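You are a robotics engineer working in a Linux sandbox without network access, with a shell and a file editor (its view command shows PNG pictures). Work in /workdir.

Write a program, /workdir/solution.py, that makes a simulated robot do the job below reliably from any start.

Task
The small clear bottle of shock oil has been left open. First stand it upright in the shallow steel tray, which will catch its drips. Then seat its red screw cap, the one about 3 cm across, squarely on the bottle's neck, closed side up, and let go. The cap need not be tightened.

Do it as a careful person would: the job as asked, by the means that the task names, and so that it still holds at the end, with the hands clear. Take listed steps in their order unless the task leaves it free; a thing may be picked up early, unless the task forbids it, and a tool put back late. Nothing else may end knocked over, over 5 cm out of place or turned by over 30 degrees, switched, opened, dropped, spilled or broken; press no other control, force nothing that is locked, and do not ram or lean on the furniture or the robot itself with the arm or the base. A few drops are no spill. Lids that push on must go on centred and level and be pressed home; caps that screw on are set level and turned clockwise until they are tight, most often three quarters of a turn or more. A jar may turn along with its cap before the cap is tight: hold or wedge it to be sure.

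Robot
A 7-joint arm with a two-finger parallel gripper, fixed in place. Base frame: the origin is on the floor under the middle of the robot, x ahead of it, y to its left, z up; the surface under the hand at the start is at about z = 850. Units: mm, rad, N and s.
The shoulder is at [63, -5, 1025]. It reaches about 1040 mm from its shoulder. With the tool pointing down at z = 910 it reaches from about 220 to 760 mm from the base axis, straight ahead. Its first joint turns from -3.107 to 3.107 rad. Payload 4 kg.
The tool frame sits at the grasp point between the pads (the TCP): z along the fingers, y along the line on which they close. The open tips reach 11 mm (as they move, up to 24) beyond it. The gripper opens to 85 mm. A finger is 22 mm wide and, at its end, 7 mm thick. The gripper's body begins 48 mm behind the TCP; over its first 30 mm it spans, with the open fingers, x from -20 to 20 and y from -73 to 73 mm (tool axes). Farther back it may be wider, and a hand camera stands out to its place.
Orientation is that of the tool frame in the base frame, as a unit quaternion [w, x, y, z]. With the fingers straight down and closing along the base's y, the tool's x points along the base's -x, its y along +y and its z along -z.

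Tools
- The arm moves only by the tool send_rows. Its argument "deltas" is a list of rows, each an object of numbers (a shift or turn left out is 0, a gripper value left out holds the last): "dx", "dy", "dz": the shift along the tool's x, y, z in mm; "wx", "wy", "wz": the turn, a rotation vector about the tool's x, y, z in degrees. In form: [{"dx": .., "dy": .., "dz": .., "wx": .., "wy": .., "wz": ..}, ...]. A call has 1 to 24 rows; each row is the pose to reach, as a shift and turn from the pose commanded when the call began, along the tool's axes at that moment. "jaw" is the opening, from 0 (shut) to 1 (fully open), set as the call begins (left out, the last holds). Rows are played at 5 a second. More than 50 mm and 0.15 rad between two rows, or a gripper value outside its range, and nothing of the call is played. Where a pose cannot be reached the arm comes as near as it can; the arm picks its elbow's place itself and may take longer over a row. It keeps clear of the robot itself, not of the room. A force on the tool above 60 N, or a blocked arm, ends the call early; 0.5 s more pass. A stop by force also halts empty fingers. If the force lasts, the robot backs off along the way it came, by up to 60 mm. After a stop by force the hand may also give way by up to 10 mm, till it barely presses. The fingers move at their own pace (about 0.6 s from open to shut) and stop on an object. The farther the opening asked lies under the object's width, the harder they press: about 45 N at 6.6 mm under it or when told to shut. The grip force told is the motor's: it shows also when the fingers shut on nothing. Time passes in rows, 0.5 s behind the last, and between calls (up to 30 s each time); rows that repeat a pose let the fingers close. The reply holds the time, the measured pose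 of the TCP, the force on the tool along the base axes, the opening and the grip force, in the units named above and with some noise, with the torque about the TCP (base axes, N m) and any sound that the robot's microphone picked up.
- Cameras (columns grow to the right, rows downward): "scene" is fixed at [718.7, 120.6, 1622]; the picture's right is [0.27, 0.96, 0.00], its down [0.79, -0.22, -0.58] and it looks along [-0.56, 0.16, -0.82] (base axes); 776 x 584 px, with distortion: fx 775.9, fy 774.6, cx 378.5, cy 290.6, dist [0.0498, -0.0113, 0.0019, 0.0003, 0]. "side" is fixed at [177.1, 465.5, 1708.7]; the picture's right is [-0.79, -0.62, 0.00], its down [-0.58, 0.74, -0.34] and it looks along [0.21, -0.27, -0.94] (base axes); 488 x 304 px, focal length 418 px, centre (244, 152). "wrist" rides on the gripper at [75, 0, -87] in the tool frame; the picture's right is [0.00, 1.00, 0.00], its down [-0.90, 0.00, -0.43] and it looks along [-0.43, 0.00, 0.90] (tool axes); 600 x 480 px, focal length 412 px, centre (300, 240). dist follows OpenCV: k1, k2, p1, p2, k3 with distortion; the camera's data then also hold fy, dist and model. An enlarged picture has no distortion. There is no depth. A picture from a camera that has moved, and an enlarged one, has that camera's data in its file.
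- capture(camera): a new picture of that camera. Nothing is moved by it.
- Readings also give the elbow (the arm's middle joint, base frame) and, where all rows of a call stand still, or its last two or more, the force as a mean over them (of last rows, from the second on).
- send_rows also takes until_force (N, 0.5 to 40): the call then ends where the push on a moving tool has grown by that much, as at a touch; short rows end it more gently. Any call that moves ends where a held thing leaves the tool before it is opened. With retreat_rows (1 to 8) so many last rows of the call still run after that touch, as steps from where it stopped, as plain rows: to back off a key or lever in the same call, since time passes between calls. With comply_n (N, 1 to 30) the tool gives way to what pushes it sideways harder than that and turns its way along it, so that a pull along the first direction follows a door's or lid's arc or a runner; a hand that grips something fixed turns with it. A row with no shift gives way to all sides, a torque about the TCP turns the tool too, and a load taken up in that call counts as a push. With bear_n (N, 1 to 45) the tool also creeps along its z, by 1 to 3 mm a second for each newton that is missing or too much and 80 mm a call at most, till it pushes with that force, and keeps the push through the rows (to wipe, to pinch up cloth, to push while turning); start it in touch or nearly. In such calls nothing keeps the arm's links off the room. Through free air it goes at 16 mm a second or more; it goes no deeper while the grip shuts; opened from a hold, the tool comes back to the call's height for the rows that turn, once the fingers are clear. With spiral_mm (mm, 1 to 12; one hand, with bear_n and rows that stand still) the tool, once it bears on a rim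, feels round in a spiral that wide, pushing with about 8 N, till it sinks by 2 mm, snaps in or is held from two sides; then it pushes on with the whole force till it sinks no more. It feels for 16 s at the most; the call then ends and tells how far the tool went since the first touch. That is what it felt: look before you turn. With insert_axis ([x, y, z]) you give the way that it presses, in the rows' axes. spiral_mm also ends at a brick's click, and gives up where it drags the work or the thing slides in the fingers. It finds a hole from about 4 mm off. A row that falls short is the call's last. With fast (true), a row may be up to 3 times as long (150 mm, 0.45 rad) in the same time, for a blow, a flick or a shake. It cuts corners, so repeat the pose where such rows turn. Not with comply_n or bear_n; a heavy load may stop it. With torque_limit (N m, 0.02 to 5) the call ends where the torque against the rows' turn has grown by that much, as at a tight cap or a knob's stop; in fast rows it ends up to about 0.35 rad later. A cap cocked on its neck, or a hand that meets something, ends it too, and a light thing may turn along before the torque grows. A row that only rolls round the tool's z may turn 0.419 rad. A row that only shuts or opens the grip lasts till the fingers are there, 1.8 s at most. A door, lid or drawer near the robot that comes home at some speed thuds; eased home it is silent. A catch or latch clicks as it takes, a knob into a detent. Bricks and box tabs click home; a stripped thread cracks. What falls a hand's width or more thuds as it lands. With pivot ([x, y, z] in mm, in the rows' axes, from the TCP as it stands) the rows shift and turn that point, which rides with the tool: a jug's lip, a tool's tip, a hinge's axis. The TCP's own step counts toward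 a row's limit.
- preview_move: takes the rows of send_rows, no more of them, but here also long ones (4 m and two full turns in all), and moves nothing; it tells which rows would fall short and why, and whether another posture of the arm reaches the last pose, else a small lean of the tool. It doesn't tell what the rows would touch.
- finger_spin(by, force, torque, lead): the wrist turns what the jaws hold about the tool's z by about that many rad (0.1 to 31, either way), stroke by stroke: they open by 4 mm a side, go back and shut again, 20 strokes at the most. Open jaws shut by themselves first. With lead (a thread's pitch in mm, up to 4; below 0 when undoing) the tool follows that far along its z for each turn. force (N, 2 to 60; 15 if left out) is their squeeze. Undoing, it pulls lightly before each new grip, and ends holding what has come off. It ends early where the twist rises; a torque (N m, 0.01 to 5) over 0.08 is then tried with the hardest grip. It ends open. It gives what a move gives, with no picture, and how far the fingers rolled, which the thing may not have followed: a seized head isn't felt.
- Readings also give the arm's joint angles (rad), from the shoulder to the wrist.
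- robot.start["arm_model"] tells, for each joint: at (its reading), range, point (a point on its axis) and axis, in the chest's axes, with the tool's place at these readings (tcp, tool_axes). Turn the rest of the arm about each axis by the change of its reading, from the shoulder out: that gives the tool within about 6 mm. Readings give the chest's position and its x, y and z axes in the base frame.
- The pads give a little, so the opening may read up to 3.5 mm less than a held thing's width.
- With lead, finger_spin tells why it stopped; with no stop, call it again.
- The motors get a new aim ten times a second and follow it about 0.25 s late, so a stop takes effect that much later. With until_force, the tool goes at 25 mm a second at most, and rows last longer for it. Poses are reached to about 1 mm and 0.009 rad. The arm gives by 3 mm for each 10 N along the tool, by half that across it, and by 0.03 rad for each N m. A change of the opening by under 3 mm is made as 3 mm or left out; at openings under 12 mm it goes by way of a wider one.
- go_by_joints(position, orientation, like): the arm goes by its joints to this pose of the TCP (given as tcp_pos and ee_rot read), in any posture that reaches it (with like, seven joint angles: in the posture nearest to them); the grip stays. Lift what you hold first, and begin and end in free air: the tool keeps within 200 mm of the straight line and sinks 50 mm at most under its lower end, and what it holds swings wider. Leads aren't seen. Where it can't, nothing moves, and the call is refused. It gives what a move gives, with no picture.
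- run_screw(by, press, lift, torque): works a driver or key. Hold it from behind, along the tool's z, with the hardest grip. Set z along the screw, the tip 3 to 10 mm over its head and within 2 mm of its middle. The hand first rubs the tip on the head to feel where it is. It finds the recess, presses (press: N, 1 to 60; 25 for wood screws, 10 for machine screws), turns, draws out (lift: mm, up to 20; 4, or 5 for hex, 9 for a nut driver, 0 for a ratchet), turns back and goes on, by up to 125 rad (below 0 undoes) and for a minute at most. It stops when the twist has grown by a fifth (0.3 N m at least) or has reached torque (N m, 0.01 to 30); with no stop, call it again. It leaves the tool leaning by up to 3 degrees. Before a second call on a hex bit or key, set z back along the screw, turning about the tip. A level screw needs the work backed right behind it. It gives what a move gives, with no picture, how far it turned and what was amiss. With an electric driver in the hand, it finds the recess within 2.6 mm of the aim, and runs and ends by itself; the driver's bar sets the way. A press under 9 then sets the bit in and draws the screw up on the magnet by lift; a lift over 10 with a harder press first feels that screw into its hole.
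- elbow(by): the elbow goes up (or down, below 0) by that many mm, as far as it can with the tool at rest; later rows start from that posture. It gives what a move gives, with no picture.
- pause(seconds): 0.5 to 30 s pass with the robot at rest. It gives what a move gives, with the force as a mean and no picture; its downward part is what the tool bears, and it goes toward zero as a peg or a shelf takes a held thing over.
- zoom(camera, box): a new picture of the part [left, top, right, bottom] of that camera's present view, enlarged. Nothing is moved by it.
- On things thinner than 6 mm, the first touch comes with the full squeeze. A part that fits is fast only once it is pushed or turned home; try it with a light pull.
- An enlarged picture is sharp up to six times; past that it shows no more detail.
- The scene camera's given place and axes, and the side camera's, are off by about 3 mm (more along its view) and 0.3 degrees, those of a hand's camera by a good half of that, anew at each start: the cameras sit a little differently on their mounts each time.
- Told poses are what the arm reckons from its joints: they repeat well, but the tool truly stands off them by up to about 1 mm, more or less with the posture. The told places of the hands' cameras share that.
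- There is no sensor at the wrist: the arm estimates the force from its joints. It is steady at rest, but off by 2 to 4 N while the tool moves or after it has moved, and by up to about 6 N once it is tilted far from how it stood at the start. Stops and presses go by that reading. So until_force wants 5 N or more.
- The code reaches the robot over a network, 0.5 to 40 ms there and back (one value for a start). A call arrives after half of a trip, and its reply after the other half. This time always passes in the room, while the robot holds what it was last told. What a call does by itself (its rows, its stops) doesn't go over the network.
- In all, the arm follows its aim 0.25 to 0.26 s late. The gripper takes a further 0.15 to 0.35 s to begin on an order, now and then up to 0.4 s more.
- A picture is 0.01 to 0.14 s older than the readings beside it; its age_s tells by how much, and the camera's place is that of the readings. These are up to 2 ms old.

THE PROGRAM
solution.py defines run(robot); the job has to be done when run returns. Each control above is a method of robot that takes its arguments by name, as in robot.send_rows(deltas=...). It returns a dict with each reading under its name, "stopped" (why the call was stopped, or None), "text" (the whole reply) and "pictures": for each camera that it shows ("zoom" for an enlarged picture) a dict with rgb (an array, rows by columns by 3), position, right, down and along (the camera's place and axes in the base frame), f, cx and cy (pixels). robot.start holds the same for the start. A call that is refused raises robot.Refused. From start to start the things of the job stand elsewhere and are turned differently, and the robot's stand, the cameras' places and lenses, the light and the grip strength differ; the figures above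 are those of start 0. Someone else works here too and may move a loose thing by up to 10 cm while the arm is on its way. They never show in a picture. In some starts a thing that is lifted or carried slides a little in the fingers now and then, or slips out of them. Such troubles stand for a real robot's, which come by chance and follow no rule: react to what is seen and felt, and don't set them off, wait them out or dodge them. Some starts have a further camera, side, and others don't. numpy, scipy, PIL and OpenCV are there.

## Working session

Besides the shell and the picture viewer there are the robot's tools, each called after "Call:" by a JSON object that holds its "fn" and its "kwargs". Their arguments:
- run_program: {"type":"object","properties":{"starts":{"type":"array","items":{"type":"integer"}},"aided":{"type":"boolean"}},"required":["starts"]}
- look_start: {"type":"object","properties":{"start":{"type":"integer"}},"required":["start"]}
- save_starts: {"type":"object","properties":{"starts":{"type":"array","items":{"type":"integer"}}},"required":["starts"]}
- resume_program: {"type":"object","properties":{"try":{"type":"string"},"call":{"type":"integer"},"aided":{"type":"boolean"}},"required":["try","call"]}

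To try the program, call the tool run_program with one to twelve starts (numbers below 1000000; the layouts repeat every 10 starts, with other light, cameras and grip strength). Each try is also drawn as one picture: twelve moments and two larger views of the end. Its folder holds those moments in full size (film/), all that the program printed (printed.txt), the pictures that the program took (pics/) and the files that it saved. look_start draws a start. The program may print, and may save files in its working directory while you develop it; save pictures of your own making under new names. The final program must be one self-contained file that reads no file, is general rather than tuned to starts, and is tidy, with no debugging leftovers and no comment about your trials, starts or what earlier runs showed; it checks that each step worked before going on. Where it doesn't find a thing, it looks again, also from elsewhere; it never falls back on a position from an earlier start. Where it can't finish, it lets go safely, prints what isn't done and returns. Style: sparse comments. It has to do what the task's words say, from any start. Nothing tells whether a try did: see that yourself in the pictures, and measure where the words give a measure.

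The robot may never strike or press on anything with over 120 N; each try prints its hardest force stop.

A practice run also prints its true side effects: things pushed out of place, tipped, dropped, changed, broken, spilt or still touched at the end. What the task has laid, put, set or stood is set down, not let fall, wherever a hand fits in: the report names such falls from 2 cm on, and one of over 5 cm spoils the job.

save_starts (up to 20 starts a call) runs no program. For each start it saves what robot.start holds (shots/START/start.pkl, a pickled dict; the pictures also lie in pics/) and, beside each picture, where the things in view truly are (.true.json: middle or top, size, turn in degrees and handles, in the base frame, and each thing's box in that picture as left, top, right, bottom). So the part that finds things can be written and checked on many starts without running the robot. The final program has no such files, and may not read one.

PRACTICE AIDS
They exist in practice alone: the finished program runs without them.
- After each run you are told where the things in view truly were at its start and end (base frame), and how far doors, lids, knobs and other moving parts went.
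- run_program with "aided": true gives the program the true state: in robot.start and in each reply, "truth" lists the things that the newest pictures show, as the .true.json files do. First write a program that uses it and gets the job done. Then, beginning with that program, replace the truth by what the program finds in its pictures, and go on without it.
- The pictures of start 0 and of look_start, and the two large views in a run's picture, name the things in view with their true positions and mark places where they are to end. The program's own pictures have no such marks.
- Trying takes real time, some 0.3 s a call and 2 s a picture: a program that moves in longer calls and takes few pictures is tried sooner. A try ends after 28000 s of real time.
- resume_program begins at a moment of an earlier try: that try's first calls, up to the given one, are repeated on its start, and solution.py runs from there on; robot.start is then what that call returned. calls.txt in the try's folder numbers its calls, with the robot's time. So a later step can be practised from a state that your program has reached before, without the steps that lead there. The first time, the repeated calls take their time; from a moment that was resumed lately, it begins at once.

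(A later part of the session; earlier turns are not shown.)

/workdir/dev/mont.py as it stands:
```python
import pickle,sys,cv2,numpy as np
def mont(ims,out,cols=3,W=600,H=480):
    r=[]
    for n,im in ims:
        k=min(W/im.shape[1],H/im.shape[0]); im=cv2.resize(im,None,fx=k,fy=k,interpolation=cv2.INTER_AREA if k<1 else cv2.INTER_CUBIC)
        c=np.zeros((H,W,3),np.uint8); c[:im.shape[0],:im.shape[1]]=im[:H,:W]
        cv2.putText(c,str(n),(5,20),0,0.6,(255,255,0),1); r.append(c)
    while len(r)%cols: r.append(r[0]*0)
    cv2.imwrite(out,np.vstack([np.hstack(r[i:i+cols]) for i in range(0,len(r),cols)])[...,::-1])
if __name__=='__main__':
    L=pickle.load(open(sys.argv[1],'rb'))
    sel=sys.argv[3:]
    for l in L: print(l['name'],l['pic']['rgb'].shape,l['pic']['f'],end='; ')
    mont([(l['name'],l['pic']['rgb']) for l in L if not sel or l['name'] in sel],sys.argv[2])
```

View /workdir/dev/a.png

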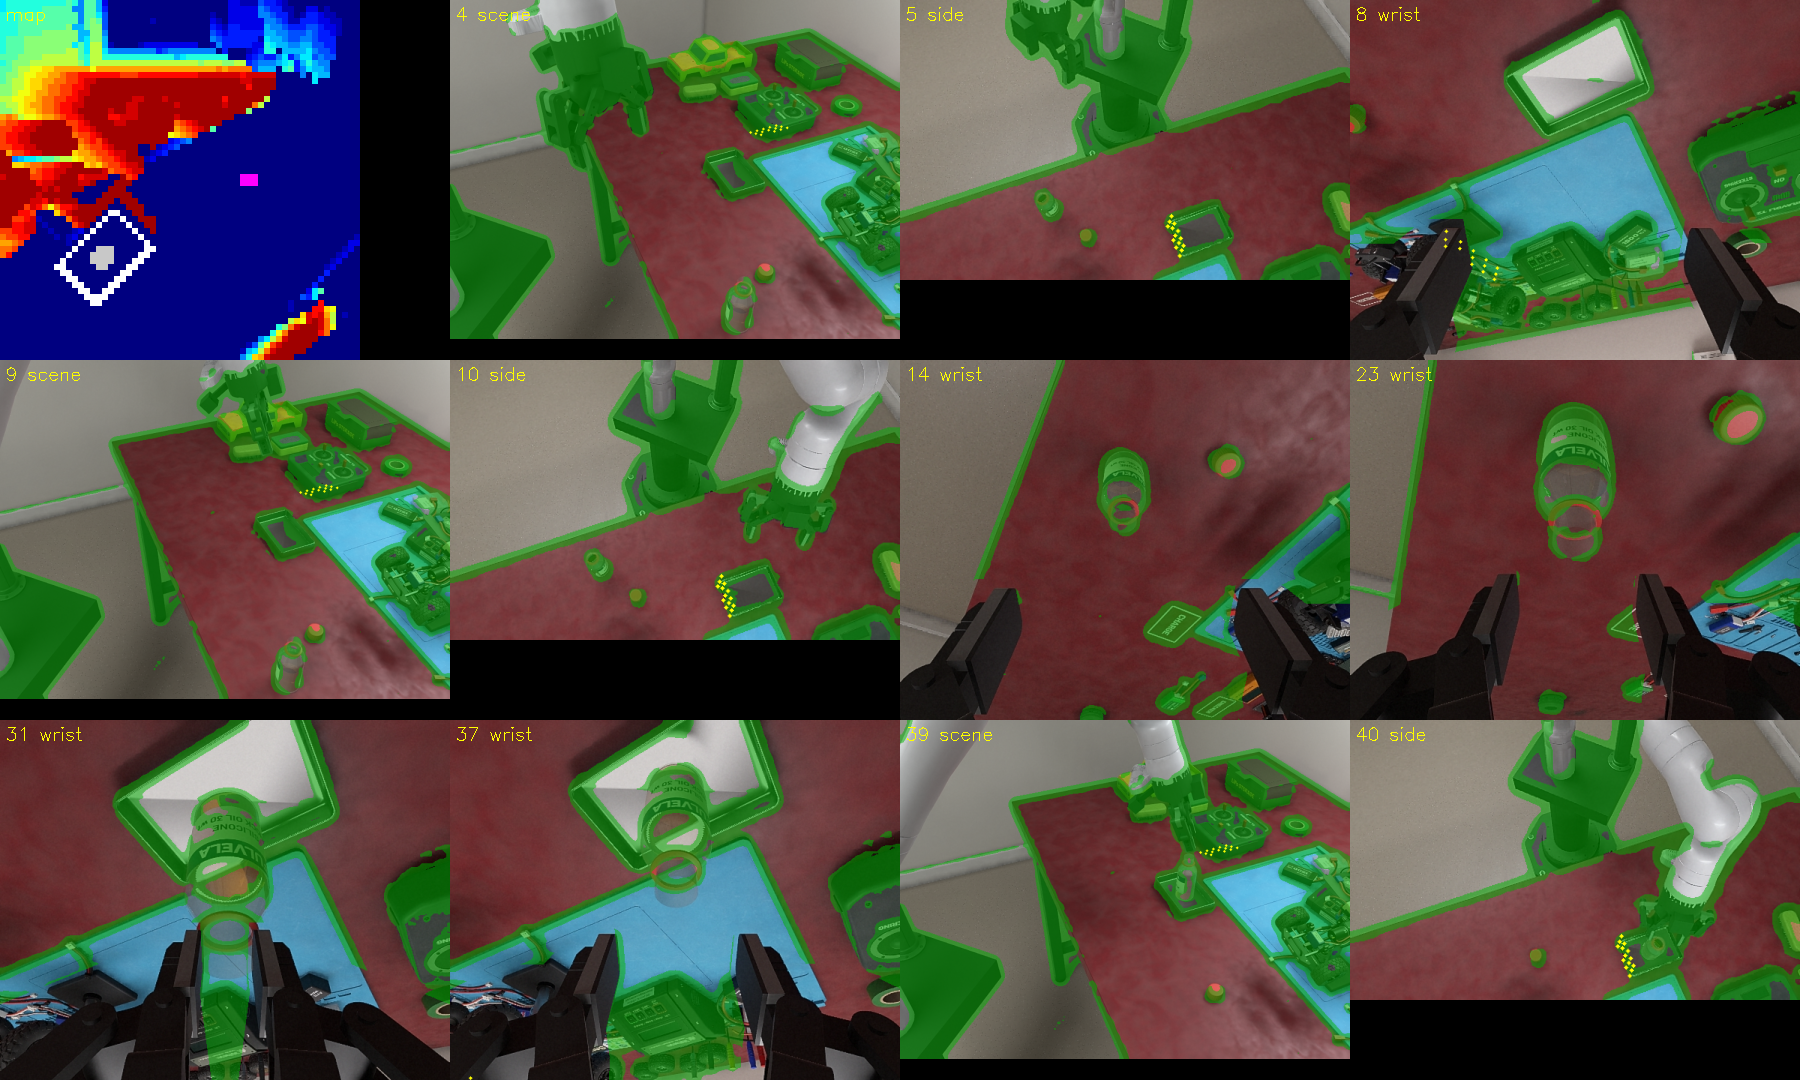

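```bash
cd /workdir; cat dev/build.sh; wc -l dev/src/*.py; cat dev/src/a_head.py dev/src/b_vision.py
```

```text
#!/bin/bash
# usage: build.sh [extra files...]
cd /workdir; cat dev/src/[a-e]_*.py "$@" > solution.py; python -m py_compile solution.py && wc -l solution.py
   66 dev/src/a_head.py
  217 dev/src/b_vision.py
  137 dev/src/c_arm.py
  141 dev/src/d_eyes.py
  226 dev/src/e_job.py
  787 total
"""Stand the open shock oil bottle in the steel tray, then seat its red cap on the neck.

Lengths are in mm and in the base frame. A hand pose is (x, y, z, yaw, lean): the point between
the finger tips, the way that the hand camera faces and how far the fingers tip that way, in degrees.
"""
from collections import namedtuple

import cv2
import numpy as np
from scipy import ndimage
from scipy.optimize import least_squares
from scipy.spatial.transform import Rotation

UP = np.array([0.0, 0.0, 1.0])
BENCH_Z = 850.0

# Turned shapes as (radius, height above the middle).
CAP = [(14.05, -7.8), (13.92, 6.8), (13.6, 7.5), (12.9, 7.8)]
COLLAR = [(13.93, -0.55), (13.93, 0.55)]
BOTTLE = [(23.0, -97.0), (23.0, -18.0), (15.0, 0.0), (12.0, 17.0)]
CAP_HALF_HEIGHT = 7.8
COLLAR_HEIGHT = 96.5      # the bottle's red collar, above its foot
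BOTTLE_RADIUS, NECK_WIDTH, NECK_HEIGHT = 21.0, 22.0, 16.5
CAP_SEATED, CAP_ON_RIM = 14.8, 24.2      # the cap's middle above the collar
TRAY_HALF, TRAY_RIM, TRAY_FLOOR = np.array([65.0, 42.5]), 20.0, 2.0

PINCH = 19.0              # from the TCP to the point between the finger tips
CAMERA_AXIS = np.array([-0.43, 0.0, 0.9])
TRAVEL = 240.0            # height above the bench of the empty hand
WRIST_BACK, WRIST_REACH = 328.0, 680.0
TURNS = np.arange(-30.0, -331.0, -15.0)      # yaws, against the bearing, that the last joint allows
LEANS = (10.0, 20.0, 30.0)

Sighting = namedtuple("Sighting", "centre axis score")


class Setback(Exception):
    """A step did not work; the job can be taken up again after a new look."""


class GiveUp(Exception):
    """The job cannot be finished."""


def unit(vector):
    return vector / max(np.linalg.norm(vector), 1e-9)


def apart(a, b):
    """Level distance."""
    return np.linalg.norm(np.asarray(a)[..., :2] - np.asarray(b)[..., :2], axis=-1)


def at_height(place, z):
    """A point or pose, brought to another height."""
    return np.array([place[0], place[1], z, *place[3:]])


def shifted(place, shift):
    return np.array([*(place[:3] + shift), *place[3:]])


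def heading(yaw):
    return np.array([np.cos(np.radians(yaw)), np.sin(np.radians(yaw)), 0.0])


# ---------------------------------------------------------------- pictures

class View:
    """A picture with its camera; `blind` marks the pixels that are to be left out."""

    def __init__(self, picture):
        self.rgb = picture["rgb"].astype(np.float32)
        self.size = np.array(self.rgb.shape[1::-1])
        self.origin = np.array(picture["position"], float)
        self.axes = np.array([picture[k] for k in ("right", "down", "along")], float)
        self.focal = np.array([picture["f"], picture.get("fy", picture["f"])])
        self.centre = np.array([picture["cx"], picture["cy"]]) - 0.5
        self.dist = picture.get("dist")
        self.blind = np.zeros(self.rgb.shape[:2], np.uint8)

    def project(self, points):
        local = (np.asarray(points) - self.origin) @ self.axes.T
        depth = np.maximum(local[..., 2], 1e-3)
        x, y = (np.clip(local[..., i] / depth, -20, 20) for i in (0, 1))
        if self.dist is not None:
            k1, k2, p1, p2, k3 = self.dist[:5]
            rr = np.minimum(x * x + y * y, 1.0)
            gain = 1 + rr * (k1 + rr * (k2 + rr * k3))
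            x, y = (x * gain + 2 * p1 * x * y + p2 * (rr + 2 * x * x),
                    y * gain + 2 * p2 * x * y + p1 * (rr + 2 * y * y))
        return np.stack([x, y], -1) * self.focal + self.centre

    def scale(self, point):
        """Pixels per mm at a point."""
        return self.focal[0] / max((point - self.origin) @ self.axes[2], 1.0)

    def back_off(self, distance):
        self.origin = self.origin - distance * self.axes[2]
        return self

    def hide(self, *bodies):
        for points in bodies:
            hull = cv2.convexHull(np.round(self.project(points)).astype(np.int32))
            cv2.fillConvexPoly(self.blind, hull, 1)
        return self

    def sample(self, image, pixels, outside=0):
        return cv2.remap(image, np.asarray(pixels, np.float32), None, cv2.INTER_LINEAR, borderValue=outside)

    def sees(self, pixels):
        return self.sample(self.blind, pixels, outside=1) == 0

    def from_above(self, middle, half, step):
        """The picture laid onto the level plane through `middle`: places, colours, validity."""
        ticks = np.arange(-half, half + step / 2, step)
        x, y = np.meshgrid(ticks, ticks)
        places = np.stack([x, y, 0 * x], -1) + middle
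        pixels = self.project(places)
        shrink = step * self.scale(middle)
        rgb = blur(self.rgb, 0.4 * shrink) if 1.5 < shrink < 30 else self.rgb
        return places, self.sample(rgb, pixels), self.sees(pixels)


def blur(image, sigma):
    return cv2.GaussianBlur(image, (0, 0), sigma)


def redness(rgb):
    return rgb[..., 0] - 1.3 * rgb[..., 1]


def emptiness(view):
    """Per pixel: positive where the bench, the mat or the floor shows, negative on things."""
    red, green, blue = np.moveaxis(np.log(blur(view.rgb, 1.5) + 12), -1, 0)
    smooth = blur(abs(green - blur(green, 3.0)), 3.0) < 0.035
    coloured = (red - green > 0.25) | (blue - red > 0.4)
    vote = np.select([view.blind > 0, smooth & coloured, smooth & (green > np.log(75))], [0, 10, 1], -1)
    return vote.astype(np.float32)


def peaks(places, score, least, spacing, count=3):
    found, score = [], score.copy()
    while len(found) < count and score.max() > least:
        at = np.unravel_index(score.argmax(), score.shape)
        found.append((at, Sighting(places[at], UP, float(score[at]))))
        score[apart(places, places[at]) < spacing] = least
    return found


def around(image, radius, count):
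    """The image as read at `count` points on a circle round each pixel."""
    shifts = [np.column_stack([np.eye(2), radius * heading(360 * i / count)[:2]]) for i in range(count)]
    return np.array([cv2.warpAffine(image, s, image.shape[::-1], borderMode=cv2.BORDER_REPLICATE) for s in shifts])


def spot_caps(view, middle, half, step=2.0):
    """Cap-sized patches that are redder than all that surrounds them, best first."""
    places, rgb, valid = view.from_above(middle, half, step)
    red = blur(redness(rgb), 1.5 / step)
    inner = np.concatenate([around(red, 8.5 / step, 8), red[None]])
    inner = (inner.mean(0) + inner.min(0)) / 2
    outer = np.sort(around(red, 23 / step, 16), axis=0)[-3]
    score = (inner - np.maximum(outer, 0)) / (np.maximum(inner, 0) + 40)
    return [sighting for _, sighting in peaks(places, score * valid, 0.1, 25)]


def spot_collars(view, middle, half, step=1.25):
    """Thin red rings of the collar's size, best first."""
    places, rgb, valid = view.from_above(middle, half, step)
    red = blur(redness(rgb), 0.6 / step)
    ring = around(red, 12.6 / step, 16)
    beside = np.maximum(around(red, 17 / step, 16), around(red, 8 / step, 16))
    contrast = np.clip((ring - np.maximum(beside, 0)) / (np.maximum(ring, 0) + 40), -0.3, 0.4)
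    return [sighting for _, sighting in peaks(places, contrast.mean(0) * valid, 0.06, 25)]


def spot_trays(view, middle, half, step=2.5):
    """Grey oblongs of the tray's size on a coloured ground, best first; `axis` is the long side."""
    places, rgb, valid = view.from_above(middle, half, step)
    red, green, blue = np.moveaxis(np.log(rgb + 8), -1, 0)
    colour = np.maximum(abs(red + blue - 2 * green), (blue - red) / 2.5)
    grey = np.clip((0.2 - colour) / 0.06, -1, 1) * valid
    ticks = np.arange(-int(105 / step), int(105 / step) + 1) * step
    grid = np.stack(np.meshgrid(ticks, ticks), -1)

    def mean_over(area):
        total, seen = (cv2.filter2D(image.astype(np.float32), -1, area / area.sum(), borderType=cv2.BORDER_CONSTANT)
                       for image in (grey, valid))
        return total / np.maximum(seen, 0.7)

    # The outer wall that faces the camera may look grey or mirror the bench, so it counts for neither.
    wall = (view.origin - middle) * TRAY_RIM / (view.origin - middle)[2]
    axes, scores = [heading(yaw) for yaw in range(0, 180, 5)], []
    for axis in axes:
        rim, foot = (beyond_tray(grid, Sighting(centre, axis, 0)) for centre in (0 * wall, wall))
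        inside = np.clip(0.5 - rim / step, 0, 1) * np.where(rim > -10, 1.0, 0.3)
        border = np.clip(0.5 + (5 - abs(np.minimum(rim, foot) - 6)) / step, 0, 1)
        scores.append((mean_over(inside) - mean_over(border)) / 2)
    best = np.argmax(scores, axis=0)
    return [sighting._replace(axis=axes[best[at]]) for at, sighting in peaks(places, np.max(scores, axis=0), 0.4, 80)]


def beyond_tray(points, tray):
    """How far points lie outside the tray's outline; negative inside."""
    sides = np.column_stack([tray.axis[:2], np.cross(UP, tray.axis)[:2]])
    return (abs((points[..., :2] - tray.centre[:2]) @ sides) - TRAY_HALF).max(-1)


def solid(outline, centre, axis=UP, count=120):
    """Points on the circles of a turned shape."""
    first = unit(np.cross(axis, [0.6, 0.7, 0.39]))
    angles = np.arange(count)[:, None] * 2 * np.pi / count
    circle = np.cos(angles) * first + np.sin(angles) * np.cross(axis, first)
    return np.concatenate([centre + radius * circle + height * axis for radius, height in outline])


def silhouette(view, points, count=120):
    """Evenly spaced pixels on the silhouette of a convex body, and the outward normals there."""
    hull = cv2.convexHull(view.project(points).astype(np.float32))[:, 0].astype(float)
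    sides = np.roll(hull, -1, 0) - hull
    lengths = np.linalg.norm(sides, axis=1) + 1e-9
    ends = np.cumsum(lengths)
    marks = (np.arange(count) + 0.5) / count * ends[-1]
    side = np.searchsorted(ends, marks)
    tangent = sides[side] / lengths[side, None]
    base = hull[side] + tangent * (marks - ends[side] + lengths[side])[:, None]
    normal = tangent[:, ::-1] * [1, -1]
    return base, normal * np.sign(((base - hull.mean(0)) * normal).sum(1))[:, None]


def slide_onto_red(view, red, points, reach=8.0):
    """The shift across the line of sight that best lays a body's silhouette on the red edges."""
    base, normal = silhouette(view, points)
    scale = view.scale(points.mean(0))
    ticks = np.arange(-reach, reach + 0.1, 0.5)
    shifts = np.stack(np.meshgrid(ticks, ticks), -1).reshape(-1, 1, 2)
    inside, outside = (base + scale * (shifts + side * normal) for side in (-0.8, 0.8))
    drop = np.clip(view.sample(red, inside) - view.sample(red, outside), -25, 25)
    best = (drop * view.sees(inside) * view.sees(outside)).sum(1).argmax()
    return shifts[best, 0] @ view.axes[:2]


def red_edges(view, red, points, reach):
    """Where the red ends, sought within `reach` pixels of a body's silhouette."""
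    base, normal = silhouette(view, points)
    offsets = np.arange(-reach - 2, reach + 2.01, 0.5)
    lines = base[:, None] + normal[:, None] * offsets[:, None]
    profile = view.sample(red, lines)
    drop = profile[:, :-6] - profile[:, 6:]
    best = drop[:, 1:-1].argmax(1) + 1
    before, at, after = (drop[np.arange(len(best)), best + i] for i in (-1, 0, 1))
    shift = np.clip(0.25 * (before - after) / np.minimum(before - 2 * at + after, -1e-6), -0.5, 0.5)
    edge = base + normal * (offsets[best + 3] + shift)[:, None]
    seen = view.sees(lines).all(1)
    return edge[seen], normal[seen], at[seen] > 10


def fit_outline(view, outline, guess, axis=UP, hinge=np.zeros(3)):
    """Lay a shape's silhouette onto the red edges, letting it turn about `hinge`.

    The score is the share of the silhouette that agrees.
    """
    red = blur(16 * (np.sqrt(view.rgb[..., 0] + 4) - 1.14 * np.sqrt(view.rgb[..., 1] + 4)), 1.0)
    scale = view.scale(guess)

    def placed(x):
        return guess + x[:3], Rotation.from_rotvec(hinge * x[3], degrees=True).apply(axis)

    def misfit(x):
        pixels = view.project(solid(outline, *placed(x)))
        return ((normal @ pixels.T).max(1) - (normal * edge).sum(1)) / scale

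    best = np.append(slide_onto_red(view, red, solid(outline, guess, axis)), 0.0)
    for reach in (2.0, 1.2, 0.7, 0.6):
        edge, normal, strong = red_edges(view, red, solid(outline, *placed(best)), max(reach * scale, 2.0))
        if strong.sum() < 20:
            return Sighting(guess, axis, 0.0)
        best = least_squares(lambda x: np.append(misfit(x)[strong], 0.005 * x[2:]), best, loss="cauchy",
                             f_scale=reach / 6, x_scale=10.0, max_nfev=15).x
    return Sighting(*placed(best), float(np.mean(strong & (abs(misfit(best)) < max(0.3, 0.8 / scale)))))
```

```bash
cd /workdir; cat dev/src/c_arm.py dev/src/d_eyes.py
```

```text
# ---------------------------------------------------------------- arm

def hand_frame(pose):
    return Rotation.from_euler("ZY", [pose[3], -pose[4]], degrees=True).as_matrix() @ np.diag([-1.0, 1.0, -1.0])


def tcp_of(pose):
    return pose[:3] - PINCH * hand_frame(pose)[:, 2]


def finger_tip(width):
    """How far the tips reach beyond the TCP."""
    return np.interp(width, [0, 28, 50, 85], [24.0, 23.0, 20.5, 11.0])


def hand_underside(width):
    """Points, in tool axes, just clear of the side of the hand that comes down first."""
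    half = width / 2
    plates = [(-12, 12, half, half + 9, finger_tip(width)), (-13, 13, half, half + 20, 0),
              (-22, 22, half, half + 34, -22), (-25, 25, 0, 78, -46),
              (-50, 50, 0, 50, -76), (-68, 106, 0, 28, -78)]
    return np.array([(x, side * y, z) for x0, x1, y0, y1, z in plates for side in (-1, 1)
                     for x in np.linspace(x0, x1, int((x1 - x0) / 12) + 2)
                     for y in np.linspace(y0, y1, int((y1 - y0) / 12) + 2)])


class Arm:
    """Moves between hand poses; `tcp` and `frame` follow what was last commanded."""

    def __init__(self, robot):
        self.robot, self.state = robot, robot.start
        joints = robot.start["arm_model"]["point"]
        self.shoulder = np.add(robot.start["chest position"], [joints[0][0], joints[0][1], joints[1][2]])
        self.adopt_measured()

    @property
    def width(self):
        return self.state["gripper_width"]

    @property
    def point(self):
        tcp, frame = self.measured()
        return tcp + PINCH * frame[:, 2]

    def measured(self):
        w, x, y, z = self.state["ee_rot"]
        return np.array(self.state["tcp_pos"], float), Rotation.from_quat([x, y, z, w]).as_matrix()

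    def adopt_measured(self):
        self.tcp, self.frame = self.measured()
        yaw = np.degrees(np.arctan2(-self.frame[0, 1], self.frame[1, 1]))
        wound = self.bearing(self.tcp) + np.degrees(self.state["joint angles"][6]) - 180
        yaw += 360 * round((wound - yaw) / 360)
        lean = np.degrees(np.arctan2(-self.frame[2, 0], -self.frame[2, 2]))
        self.pose = np.array([*self.point, yaw, lean])

    def bearing(self, point):
        return np.degrees(np.arctan2(point[1] - self.shoulder[1], point[0] - self.shoulder[0]))

    def reaches(self, pose):
        wrist = pose[:3] - WRIST_BACK * hand_frame(pose)[:, 2]
        return np.linalg.norm(wrist - self.shoulder) < WRIST_REACH and apart(wrist, self.shoulder) > 130

    def easy_pose(self, point):
        """The usual pose at a point, leaning no more than the reach asks for."""
        poses = [np.array([*point, self.bearing(point) + TURNS[0], lean]) for lean in LEANS]
        return next((pose for pose in poses if self.reaches(pose)), None)

    def fingers(self):
        """Corners of the space that each finger and its links take up."""
        tcp, frame = self.measured()
        half, tip = self.width / 2, finger_tip(self.width) + 0.8
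        pad = (12, [(half - 0.3, tip), (half + 14, tip), (half - 0.3, -20), (half + 22, -20)])
        links = (20, [(half - 2, -14), (half + 26, -14), (half - 8, -50), (78, -50)])
        return [tcp + np.array([(x, side * y, z) for x in (-depth, depth) for y, z in corners]) @ frame.T
                for depth, corners in (pad, links) for side in (-1, 1)]

    def unwind(self, pose):
        """Go by the joints into the posture from which all other moves are planned."""
        x, y, z, w = Rotation.from_matrix(hand_frame(pose)).as_quat().tolist()
        bearing = np.radians(self.bearing(pose))
        posture = [bearing, 0.3, 0.0, 1.2, 0.0, 1.6, np.pi + np.radians(pose[3]) - bearing]
        self.state = self.robot.go_by_joints(position=tcp_of(pose).tolist(), orientation=[w, x, y, z],
                                             like=[float(angle) for angle in posture])
        self.settle()
        self.adopt_measured()

    def settle(self):
        self.state = self.robot.pause(seconds=0.5)

    def jaw(self, width):
        self.state = self.robot.send_rows(deltas=[{"dx": 0.0}] * 2, jaw=width / 85)

    def path(self, start, goal, step):
        """Poses from one to another, swinging round the base."""
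        ends = np.array([[apart(p, self.shoulder), self.bearing(p), *p[2:]] for p in (start, goal)])
        out, swing, rise, *turn = ends[1] - ends[0]
        length = np.linalg.norm([out, np.radians(swing) * ends[:, 0].max(), rise])
        count = int(max(length / step, np.linalg.norm(turn) / 6.0)) + 1
        return [np.array([*(self.shoulder + radius * heading(bearing))[:2], *rest])
                for radius, bearing, *rest in np.linspace(*ends, count + 1)[1:]]

    def move(self, goal, step=35.0, touch=None):
        """Go to a pose by `step` mm a row; False if a push of `touch` N ended the move."""
        for _ in range(3):
            path = [*self.path(self.pose, goal, step), goal]
            for first in range(0, len(path), 24):
                if not self.play(path[first:first + 24], touch):
                    return False
            if np.linalg.norm(self.point - goal[:3]) < 1.5:
                return True
        raise Setback("the arm does not reach its pose")

    def shift(self, shift, **options):
        return self.move(shifted(self.pose, shift), **options)

    def play(self, path, touch):
        rows = []
        for pose in path:
            turn = Rotation.from_matrix(self.frame.T @ hand_frame(pose)).as_rotvec(degrees=True)
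            values = np.append(self.frame.T @ (tcp_of(pose) - self.tcp), turn).tolist()
            rows.append(dict(zip(("dx", "dy", "dz", "wx", "wy", "wz"), values)))
        self.state = self.robot.send_rows(deltas=rows, **({"until_force": touch} if touch else {}))
        stopped = self.state["stopped"]
        self.pose, self.tcp, self.frame = path[-1], tcp_of(path[-1]), hand_frame(path[-1])
        if stopped or np.linalg.norm(self.point - self.pose[:3]) > 1.0:
            self.settle()
        error = self.point - self.pose[:3]
        if stopped or np.linalg.norm(error) > 1.5:
            self.adopt_measured()
        else:
            self.tcp = self.tcp + 0.3 * error
        if stopped and not (touch and "as was asked" in stopped):
            raise Setback(stopped)
        return not stopped


# ---------------------------------------------------------------- finding things

SPOTTERS = {"tray": (spot_trays, TRAY_RIM), "bottle": (spot_collars, COLLAR_HEIGHT), "cap": (spot_caps, CAP_HALF_HEIGHT)}


class Space:
    """The space above the bench in cells; those that no picture shows to be empty may be filled."""

    def __init__(self, middle, cell=10.0):
        ticks = np.arange(-900, 901, cell)
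        self.cell, self.levels = cell, np.arange(cell, 200, cell)
        self.cells = np.stack(np.meshgrid(ticks, ticks, self.levels, indexing="ij"), -1) + middle
        self.votes = np.zeros(self.cells.shape[:3])

    def add(self, view):
        pixels = view.project(self.cells).reshape(len(self.cells), -1, 2)
        self.votes += view.sample(emptiness(view), pixels).reshape(self.votes.shape)

    def tops(self, left_out):
        """For each column, the height of what stands on the bench."""
        bodies, _ = ndimage.label((self.votes < -1.5) & ~left_out[..., None])
        standing = np.isin(bodies, bodies[..., 0]) & (bodies > 0)
        return (standing * self.levels).max(-1)

    def columns(self, points):
        index = np.round((points[..., :2] - self.cells[0, 0, 0, :2]) / self.cell).astype(int)
        return tuple(np.moveaxis(np.clip(index, 0, len(self.cells) - 1), -1, 0))


class Eyes:
    """Finds the things and keeps their last sightings; the bottle is known by its collar."""

    def __init__(self, robot, arm):
        self.robot, self.arm = robot, arm
        self.bench = BENCH_Z
        self.fixed = [camera for camera in robot.start["pictures"] if camera != "wrist"]
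        self.space = Space(at_height(arm.shoulder, BENCH_Z))
        self.last = {}
        self.camera_error = 0.0

    def look(self, camera="wrist"):
        view = View(self.robot.capture(camera=camera)["pictures"][camera])
        if camera == "wrist":
            view.back_off(self.camera_error).hide(*self.arm.fingers())
        self.space.add(view)
        return view

    def magnify(self, view, place, half=30.0):
        size = np.clip(half * view.scale(place), 40, 200) * np.array([1.25, 1.0])
        middle = np.clip(view.project(place), size, view.size - size)
        box = [int(side) for side in (*(middle - size), *(middle + size))]
        return View(self.robot.zoom(camera="wrist", box=box)["pictures"]["zoom"]).back_off(self.camera_error)

    def spot(self, name, view, middle, half):
        spotter, height = SPOTTERS[name]
        return spotter(view, at_height(middle[:2], self.bench + height), half)

    def go_over(self, place, height=TRAVEL):
        """Bring the hand camera over a place; False if that is out of reach."""
        point = at_height(place[:2], self.bench + height)
        pose = self.arm.easy_pose(point - 50 * heading(self.arm.bearing(point) + TURNS[0]))
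        if pose is not None:
            self.arm.move(at_height(self.arm.pose, max(self.arm.pose[2], self.bench + TRAVEL)))
            self.arm.move(pose)
        return pose is not None

    def leads(self, name):
        """Places worth a close look: the last one known, then from ever more views of the bench."""
        if name in self.last:
            yield self.last[name].centre
        ahead = self.arm.bearing(self.arm.pose)
        for swing in (None, 0, -35, 35, -70, 70):
            views = []
            if swing is not None and self.go_over(self.arm.shoulder + 480 * heading(ahead + swing), TRAVEL + 100):
                views.append(self.look())
            if swing in (None, -35, 35):
                views += [self.look(camera) for camera in self.fixed]
            middle = self.arm.shoulder + 350 * heading(ahead + (swing or 0))
            spotted = [sighting for view in views for sighting in self.spot(name, view, middle, 550)]
            for sighting in sorted(spotted, key=lambda s: -s.score):
                yield sighting.centre

    def find(self, name):
        tried = []
        for place in self.leads(name):
            if all(apart(place, other) > 60 for other in tried) and self.go_over(place):
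                tried.append(place)
                if self.see(name, place):
                    return self.last[name]
        raise GiveUp(f"the {name} is not to be found")

    def see(self, name, near, view=None):
        """Look for a thing round a place, from where the hand is."""
        view = view or self.look()
        if name == "tray" and "bottle" in self.last:
            view.hide(solid(BOTTLE, self.last["bottle"].centre))
        for guess in self.spot(name, view, near, 200 if name == "tray" else 130):
            found = guess if name == "tray" else self.measure(name, view, guess.centre)
            print("see", name, np.round(found.centre, 1), round(found.score, 2))
            if found.score > 0.7 and abs(found.centre[2] - guess.centre[2]) < 15:
                self.last[name] = found
                return found
        return None

    def measure(self, name, view, guess):
        close = self.magnify(view, guess).hide(*self.arm.fingers())
        return fit_outline(close, COLLAR if name == "bottle" else CAP, guess)

    def level_by_collar(self):
        """Split the collar's unexpected height between the camera's mount and the bench."""
        collar = self.last["bottle"]
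        error = collar.centre[2] - COLLAR_HEIGHT - self.bench
        mount = np.clip(error, -7, 7)
        along = self.arm.frame @ CAMERA_AXIS
        self.camera_error += mount / along[2]
        self.bench += error - mount
        self.last["bottle"] = collar._replace(centre=collar.centre - along * mount / along[2])

    def see_cap_over_collar(self, guess):
        """The cap, in the hand or on the neck, and the collar below it, from one picture."""
        collar = self.last["bottle"].centre
        close = self.magnify(self.look(), (guess.centre + collar) / 2, 36.0)
        cap = fit_outline(close, CAP, guess.centre, guess.axis, self.arm.frame[:, 1])
        close.hide(solid(1.04 * np.array(CAP), cap.centre, cap.axis), *self.arm.fingers())
        return cap, fit_outline(close, COLLAR, collar)

    def clutter(self, poses, width, own):
        """For each pose, how many points under the hand lie in something other than the thing at `own`."""
        tray, bottle = self.last["tray"], self.last["bottle"].centre
        ground = self.space.cells[:, :, 0]
        tops = self.space.tops((beyond_tray(ground, tray) < 15) | (apart(ground, bottle) < 40) | (apart(ground, own) < 30))
        underside = hand_underside(width)
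        points = np.array([tcp_of(pose) + underside @ hand_frame(pose).T for pose in poses])
        heights = points[..., 2] - self.bench
        hit = np.maximum(heights, 0) < tops[self.space.columns(points)]
        hit |= (abs(beyond_tray(points, tray) + 2) < 6) & (heights < TRAY_RIM + 3)
        if apart(bottle, own) > BOTTLE_RADIUS:
            hit |= (apart(points, bottle) < BOTTLE_RADIUS + 6) & (points[..., 2] < bottle[2] + NECK_HEIGHT + 4)
        return hit.sum(1)
```

```bash
cd /workdir; cat dev/src/e_job.py; cat dev/logger.py dev/src_all.py dev/show.py; ls runs dev
```

```text
# ---------------------------------------------------------------- the job

class Job:
    def __init__(self, robot):
        self.arm = Arm(robot)
        self.eyes = Eyes(robot, self.arm)
        self.held_width = None
        self.taken_at = None
        self.held_cap = None
        self.bottle_done = False

    def do(self):
        arm, eyes = self.arm, self.eyes
        arm.move(at_height(arm.pose, max(arm.pose[2], eyes.bench + TRAVEL + 50)))
        arm.unwind(arm.easy_pose(at_height(arm.shoulder + 400 * heading(arm.bearing(arm.pose)), arm.pose[2])))
        for _ in range(10):
            try:
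                self.stand_bottle()
                self.cap_bottle()
                return
            except Setback as setback:
                print("Looking again:", setback)
                self.let_go()
        raise GiveUp("too many setbacks")

    def stand_bottle(self):
        arm, eyes = self.arm, self.eyes
        self.bottle_done = False
        tray = eyes.find("tray")
        eyes.find("bottle")
        if not self.bottle_in_tray():
            if not eyes.camera_error:
                eyes.level_by_collar()
            grip = self.take("bottle", 6.5, NECK_WIDTH, 50.0, tray.centre)
            lift = TRAY_RIM + 12
            arm.shift(lift * UP, step=10)
            goal = self.best_pose(at_height(tray.centre, grip[2] + TRAY_FLOOR), 50.0, [grip[4]])
            self.carry(goal, (grip[2] + lift,))
            for _ in range(4):
                eyes.last["bottle"] = Sighting(arm.point - 6.5 * UP, UP, 0.0)
                tray = eyes.see("tray", arm.pose)
                if tray is None:
                    raise Setback("the tray has moved")
                if apart(tray.centre, arm.pose) < 10:
                    break
                arm.move(np.array([*tray.centre[:2], *arm.pose[2:]]), step=20)
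            self.set_down(grip[2] + TRAY_FLOOR)
            self.release(50.0)
            view = eyes.look()
            if not (eyes.see("bottle", arm.pose, view) and eyes.see("tray", arm.pose, view) and self.bottle_in_tray()):
                raise Setback("the bottle does not stand in the tray")
        self.bottle_done = True

    def bottle_in_tray(self):
        return beyond_tray(self.eyes.last["bottle"].centre, self.eyes.last["tray"]) < -BOTTLE_RADIUS - 3

    def cap_bottle(self):
        arm, eyes = self.arm, self.eyes
        collar = eyes.last["bottle"].centre
        eyes.find("cap")
        grip = self.take("cap", 0.3, 2 * CAP[0][0], 50.0, collar)
        self.note_held_cap(eyes.last["cap"])
        arm.shift(17 * UP, step=10)
        above = self.best_pose(collar + (CAP_ON_RIM + 15) * UP, 50.0, [grip[4]])
        way = at_height(collar - grip[:3], 0)
        beside = np.array([*(grip[:3] + unit(way) * max(np.linalg.norm(way) - 115, 0)), *above[3:]])
        if np.linalg.norm(way) > 115:
            self.carry(beside, grip[2] + np.array([17, 32, 70, 130]))
        arm.move(at_height(arm.pose, above[2]), step=25)
        arm.move(above, step=20)
        self.check_hold()
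        if not eyes.see("bottle", collar):
            raise Setback("the bottle has moved")
        self.seat_cap()
        cap = self.expected_cap()
        self.release(50.0)
        cap, collar = eyes.see_cap_over_collar(cap)
        print("final", cap, collar)
        if not seated(cap, collar):
            raise Setback("the cap does not sit on the neck")
        arm.move(at_height(arm.pose, eyes.bench + TRAVEL))

    def seat_cap(self):
        arm = self.arm
        for along, across in ((0, 0), (0, 0), (0.7, 0), (-0.7, 0), (0, 0.6), (0, -0.6), (1.4, 0), (-1.4, 0)):
            self.line_up(along * heading(arm.pose[3]) + across * heading(arm.pose[3] + 90))
            arm.shift((CAP_SEATED - CAP_ON_RIM - 7) * UP, step=1.5, touch=5.0)
            cap, collar = self.see_held_cap()
            if seated(cap, collar):
                return
            arm.shift((CAP_ON_RIM + 3 - (cap.centre - collar.centre)[2]) * UP, step=3)
        raise Setback("the cap does not go onto the neck")

    def line_up(self, nudge):
        """Bring the held cap, level, to just above the middle of the rim."""
        for _ in range(6):
            cap, collar = self.see_held_cap()
            miss = collar.centre + (CAP_ON_RIM + 2.5) * UP + nudge - cap.centre
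            tilt = np.degrees(np.arcsin(cap.axis @ heading(self.arm.pose[3])))
            print("miss", np.round(miss, 2), round(tilt, 1), round(cap.score, 2), round(collar.score, 2))
            if np.linalg.norm(miss[:2]) < 0.3 and abs(miss[2]) < 1.5:
                return
            if np.linalg.norm(miss[:2]) > 3:
                miss[2] = max(miss[2], 0)
            self.arm.shift(miss, step=8)

    def note_held_cap(self, cap):
        tcp, frame = self.arm.measured()
        self.held_cap = frame.T @ (cap.centre - tcp), frame.T @ cap.axis

    def expected_cap(self):
        tcp, frame = self.arm.measured()
        return Sighting(tcp + frame @ self.held_cap[0], frame @ self.held_cap[1], 0.0)

    def see_held_cap(self):
        self.check_hold()
        cap, collar = self.eyes.see_cap_over_collar(self.expected_cap())
        if cap.score < 0.5 or collar.score < 0.5:
            raise Setback("the cap or the neck is not where it should be")
        self.note_held_cap(cap)
        self.eyes.last["bottle"] = collar
        return cap, collar

    def best_pose(self, point, opening, leans):
        """The hand pose at a point that keeps best clear of other things."""
        bearing = self.arm.bearing(point)
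        poses = [np.array([*point, bearing + turn, lean]) for turn in TURNS for lean in leans]
        poses = np.array([pose for pose in poses if self.arm.reaches(shifted(pose, 40 * UP))])
        if not len(poses):
            raise Setback("a place is out of reach")
        turn_now = self.arm.pose[3] - self.arm.bearing(self.arm.pose)
        awkward = abs(poses[:, 3] - bearing - turn_now) / 30 + poses[:, 4] / 5
        clutter = self.eyes.clutter(poses, opening, point)
        best = np.argmin(clutter + awkward)
        print("pose", np.round(poses[best]), round(poses[best][3] - bearing), clutter[0], clutter[best])
        return poses[best]

    def take(self, name, above_middle, width, opening, destination):
        """Grip a thing that has just been found, after one more look from close above it."""
        arm, eyes = self.arm, self.eyes
        far_end = arm.easy_pose(at_height(destination, eyes.bench + COLLAR_HEIGHT + 80))
        if far_end is None:
            raise GiveUp("the tray is out of reach")
        leans = [lean for lean in LEANS if lean >= far_end[4]]
        grip = self.best_pose(eyes.last[name].centre + above_middle * UP, opening, leans)
        arm.jaw(opening)
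        arm.move(at_height(grip, arm.pose[2]))
        if not arm.move(shifted(grip, 40 * UP), touch=10.0):
            raise Setback(f"something is in the way above the {name}")
        found = eyes.see(name, grip)
        if found is None or apart(found.centre, grip) > 10:
            raise Setback(f"the {name} has moved")
        grip[:3] = found.centre + (above_middle + 0.16 * (grip[4] - LEANS[0])) * UP
        arm.move(at_height(grip, arm.pose[2]))
        if not arm.move(grip, step=5, touch=8.0):
            raise Setback(f"the fingers met something at the {name}")
        arm.jaw(width - 3.8)
        self.held_width, self.taken_at = width, grip
        self.check_hold()
        return grip

    def holds(self):
        return self.held_width is not None and abs(self.arm.width - self.held_width) < 2.2

    def check_hold(self):
        if not self.holds():
            raise Setback("the fingers do not hold what they should")

    def carry(self, goal, heights):
        """Go to above a goal at the lowest height that is clear."""
        arm = self.arm
        paths = [arm.path(at_height(arm.pose, z), at_height(goal, z), 15) for z in heights]
        clutter = [self.eyes.clutter(path, arm.width, arm.pose).max() for path in paths]
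        print("carry", *clutter)
        z = heights[np.argmin(clutter + 4 * np.arange(len(paths)))]
        if abs(z - arm.pose[2]) > 2:
            arm.move(at_height(arm.pose, z), step=20)
        arm.move(at_height(goal, z), step=20)
        self.check_hold()

    def set_down(self, z):
        """Lower the held thing until it stands, which it should do with the hand at about `z`."""
        arm = self.arm
        free = arm.move(at_height(arm.pose, z + 12), step=5, touch=5.0)
        if free and arm.move(at_height(arm.pose, z - 10), step=2, touch=5.0):
            raise Setback("the held thing met nothing to stand on")
        self.check_hold()

    def release(self, opening):
        self.arm.jaw(opening)
        self.held_width = None
        self.arm.shift(42 * UP, step=10)

    def let_go(self):
        """Put what is held back where it was taken, and raise the hand."""
        arm = self.arm
        try:
            if self.holds():
                arm.shift(15 * UP, step=10)
                arm.move(at_height(self.taken_at, arm.pose[2]), step=20)
                self.set_down(self.taken_at[2])
        except Setback as setback:
            print("While letting go:", setback)
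        if self.held_width is not None:
            self.release(50.0)
        arm.move(at_height(arm.pose, max(arm.pose[2], self.eyes.bench + TRAVEL)))


def seated(cap, collar):
    rise = cap.centre[2] - collar.centre[2]
    return (min(cap.score, collar.score) > 0.5 and abs(rise - CAP_SEATED) < 3
            and apart(cap.centre, collar.centre) < 2.5 and cap.axis[2] > np.cos(np.radians(6)))


def run(robot):
    job = Job(robot)
    try:
        job.do()
        print("Done: the bottle stands in the tray and its cap sits on the neck.")
    except (GiveUp, Setback, robot.Refused) as reason:
        try:
            job.let_go()
        except (Setback, robot.Refused) as error:
            print("While letting go:", error)
        left = "the cap is not on the bottle" if job.bottle_done else "the bottle is not in the tray and not capped"
        print(f"Not done: {left} ({reason}).")


class _Logged:
    def __init__(self, robot):
        self._r = robot; self.start = robot.start; self.Refused = robot.Refused; self.log = []; self.tag = ''; self.notes = []
        self._add('start', {}, robot.start)
    def _add(self, name, kw, r):
        r = dict(r)
        if r.get('truth'):
            r['truth'] = [t for t in r['truth'] if t['name'] in ('lid', 'shock oil bottle', 'steel parts tray') and 'centre' in t]
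        r['pictures'] = {c: dict(p, rgb=cv2.imencode('.png', p['rgb'], [16, 1])[1]) for c, p in (r.get('pictures') or {}).items()}
        import traceback
        where = [f.name for f in traceback.extract_stack() if 'solution' in f.filename][:-2]
        self.log.append(dict(call=name, kw=kw, r=r, tag=self.tag, where=where))
    def __getattr__(self, name):
        def call(**kw):
            r = getattr(self._r, name)(**kw); self._add(name, kw, r); return r
        return call


_run = run


def run(robot):
    import pickle
    robot = _Logged(robot)
    try:
        _run(robot)
    finally:
        pickle.dump(robot.log, open('log.pkl', 'wb'))
import glob,sys,pickle,json,time
sys.path.insert(0,'/workdir/dev')
for f in sorted(glob.glob('/workdir/dev/src/[a-e]_*.py')): exec(compile(open(f).read(),f,'exec'))
from logs import load,tru
from mont import mont
from lib0 import quat2R
np.set_printoptions(precision=2,suppress=True,linewidth=200,sign=' ')
TRAYS={0:(314,399),1:(475,490),2:(363,448),3:(527,470),4:(343,357),5:(379,393),6:(493,508),7:(367,381),8:(336,421),9:(436,520)}
class Replay:
    class Refused(Exception): pass
    def __init__(s,d,stop=9999): s.L=load(d); s.i=0; s.start=s.L[0]['r']; s.stop=stop
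    def __getattr__(s,name):
        def call(**kw):
            s.i+=1
            if s.i>=min(len(s.L),s.stop) or s.L[s.i]['call']!=name: raise StopIteration(s.i)
            return s.L[s.i]['r']
        return call
def pictures(d):
    """index, log entry, camera, View, Arm at that time"""
    L=load(d); arm=Arm(type('R',(),{'start':L[0]['r']}))
    for i,l in enumerate(L):
        r=l['r']
        if 'tcp_pos' in r: arm.state=r
        for c,p in r['pictures'].items():
            v=View(p)
            if c=='wrist': v.hide(*arm.fingers())
            v.tcp,v.R=arm.measured(); v.fingers=arm.fingers(); v.width=arm.width; v.point=arm.point; v.T={k:np.array(t['centre']) for k,t in tru(l).items()}
            yield i,l,c,v
def draw(v,outline,fit,col=(0,255,0),im=None):
    im=v.rgb.astype(np.uint8).copy() if im is None else im
    h=cv2.convexHull((v.project(solid(outline,fit.centre,fit.axis))*16).astype(np.int32))
    for p in h[::3,0]: cv2.circle(im,tuple(int(x) for x in p),12,col,-1,16,4)
    return im
import sys
from logs import *
from mont import mont
L=load(sys.argv[1]); a,b=(int(sys.argv[2]),int(sys.argv[3])) if len(sys.argv)>3 else (0,999)
ims=[]
for i,l in enumerate(L):
    if not a<=i<=b: continue
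    r=l['r']; w='>'.join(l['where'][3:])
    if 'tcp_pos' in r:
        k={x:y for x,y in l['kw'].items() if x not in('deltas','like','orientation','position')}
        print(i,w,l['call'][:5],len(l['kw'].get('deltas',[])),k,r['tcp_pos'],'F',r['force'],'w',r['gripper_width'],(r['stopped'] or '')[:50], 'THUD' if 'heard' in r['text'] else '')
    else:
        print(i,w,l['call'],{k:t['centre']+[t['tilt']] for k,t in tru(l).items() if k!='tray'})
    for c,p in r['pictures'].items(): ims.append((f'{i} {c}',p['rgb']))
if ims: mont(ims[:16],'dev/a.png',4,450,360)
dev:
a.png
aided.py
build.sh
exp1.py
handview.py
lib0.py
logger.py
logs.py
m_scene0.png
m_scene1.png
m_side0.png
m_side1.png
m_wrist0.png
m_wrist1.png
mont.py
show.py
src
src_all.py
summ.py
t_bare.py
t_cal.py
t_cal2.py
t_fit.py
t_m.py
t_seat.py
t_spot.py
t_tray.py
t_x.py
t_z.py

runs:
002_start0
003_start0
004_start0
005_start0
006_start0
007_start0
008_start0
009_start1
009_start2
009_start3
009_start6
010_start10
010_start11
010_start12
010_start13
010_start2
010_start4
010_start5
010_start7
010_start8
010_start9
011_start20
011_start21
012_start20
012_start21
012_start22
012_start23
```

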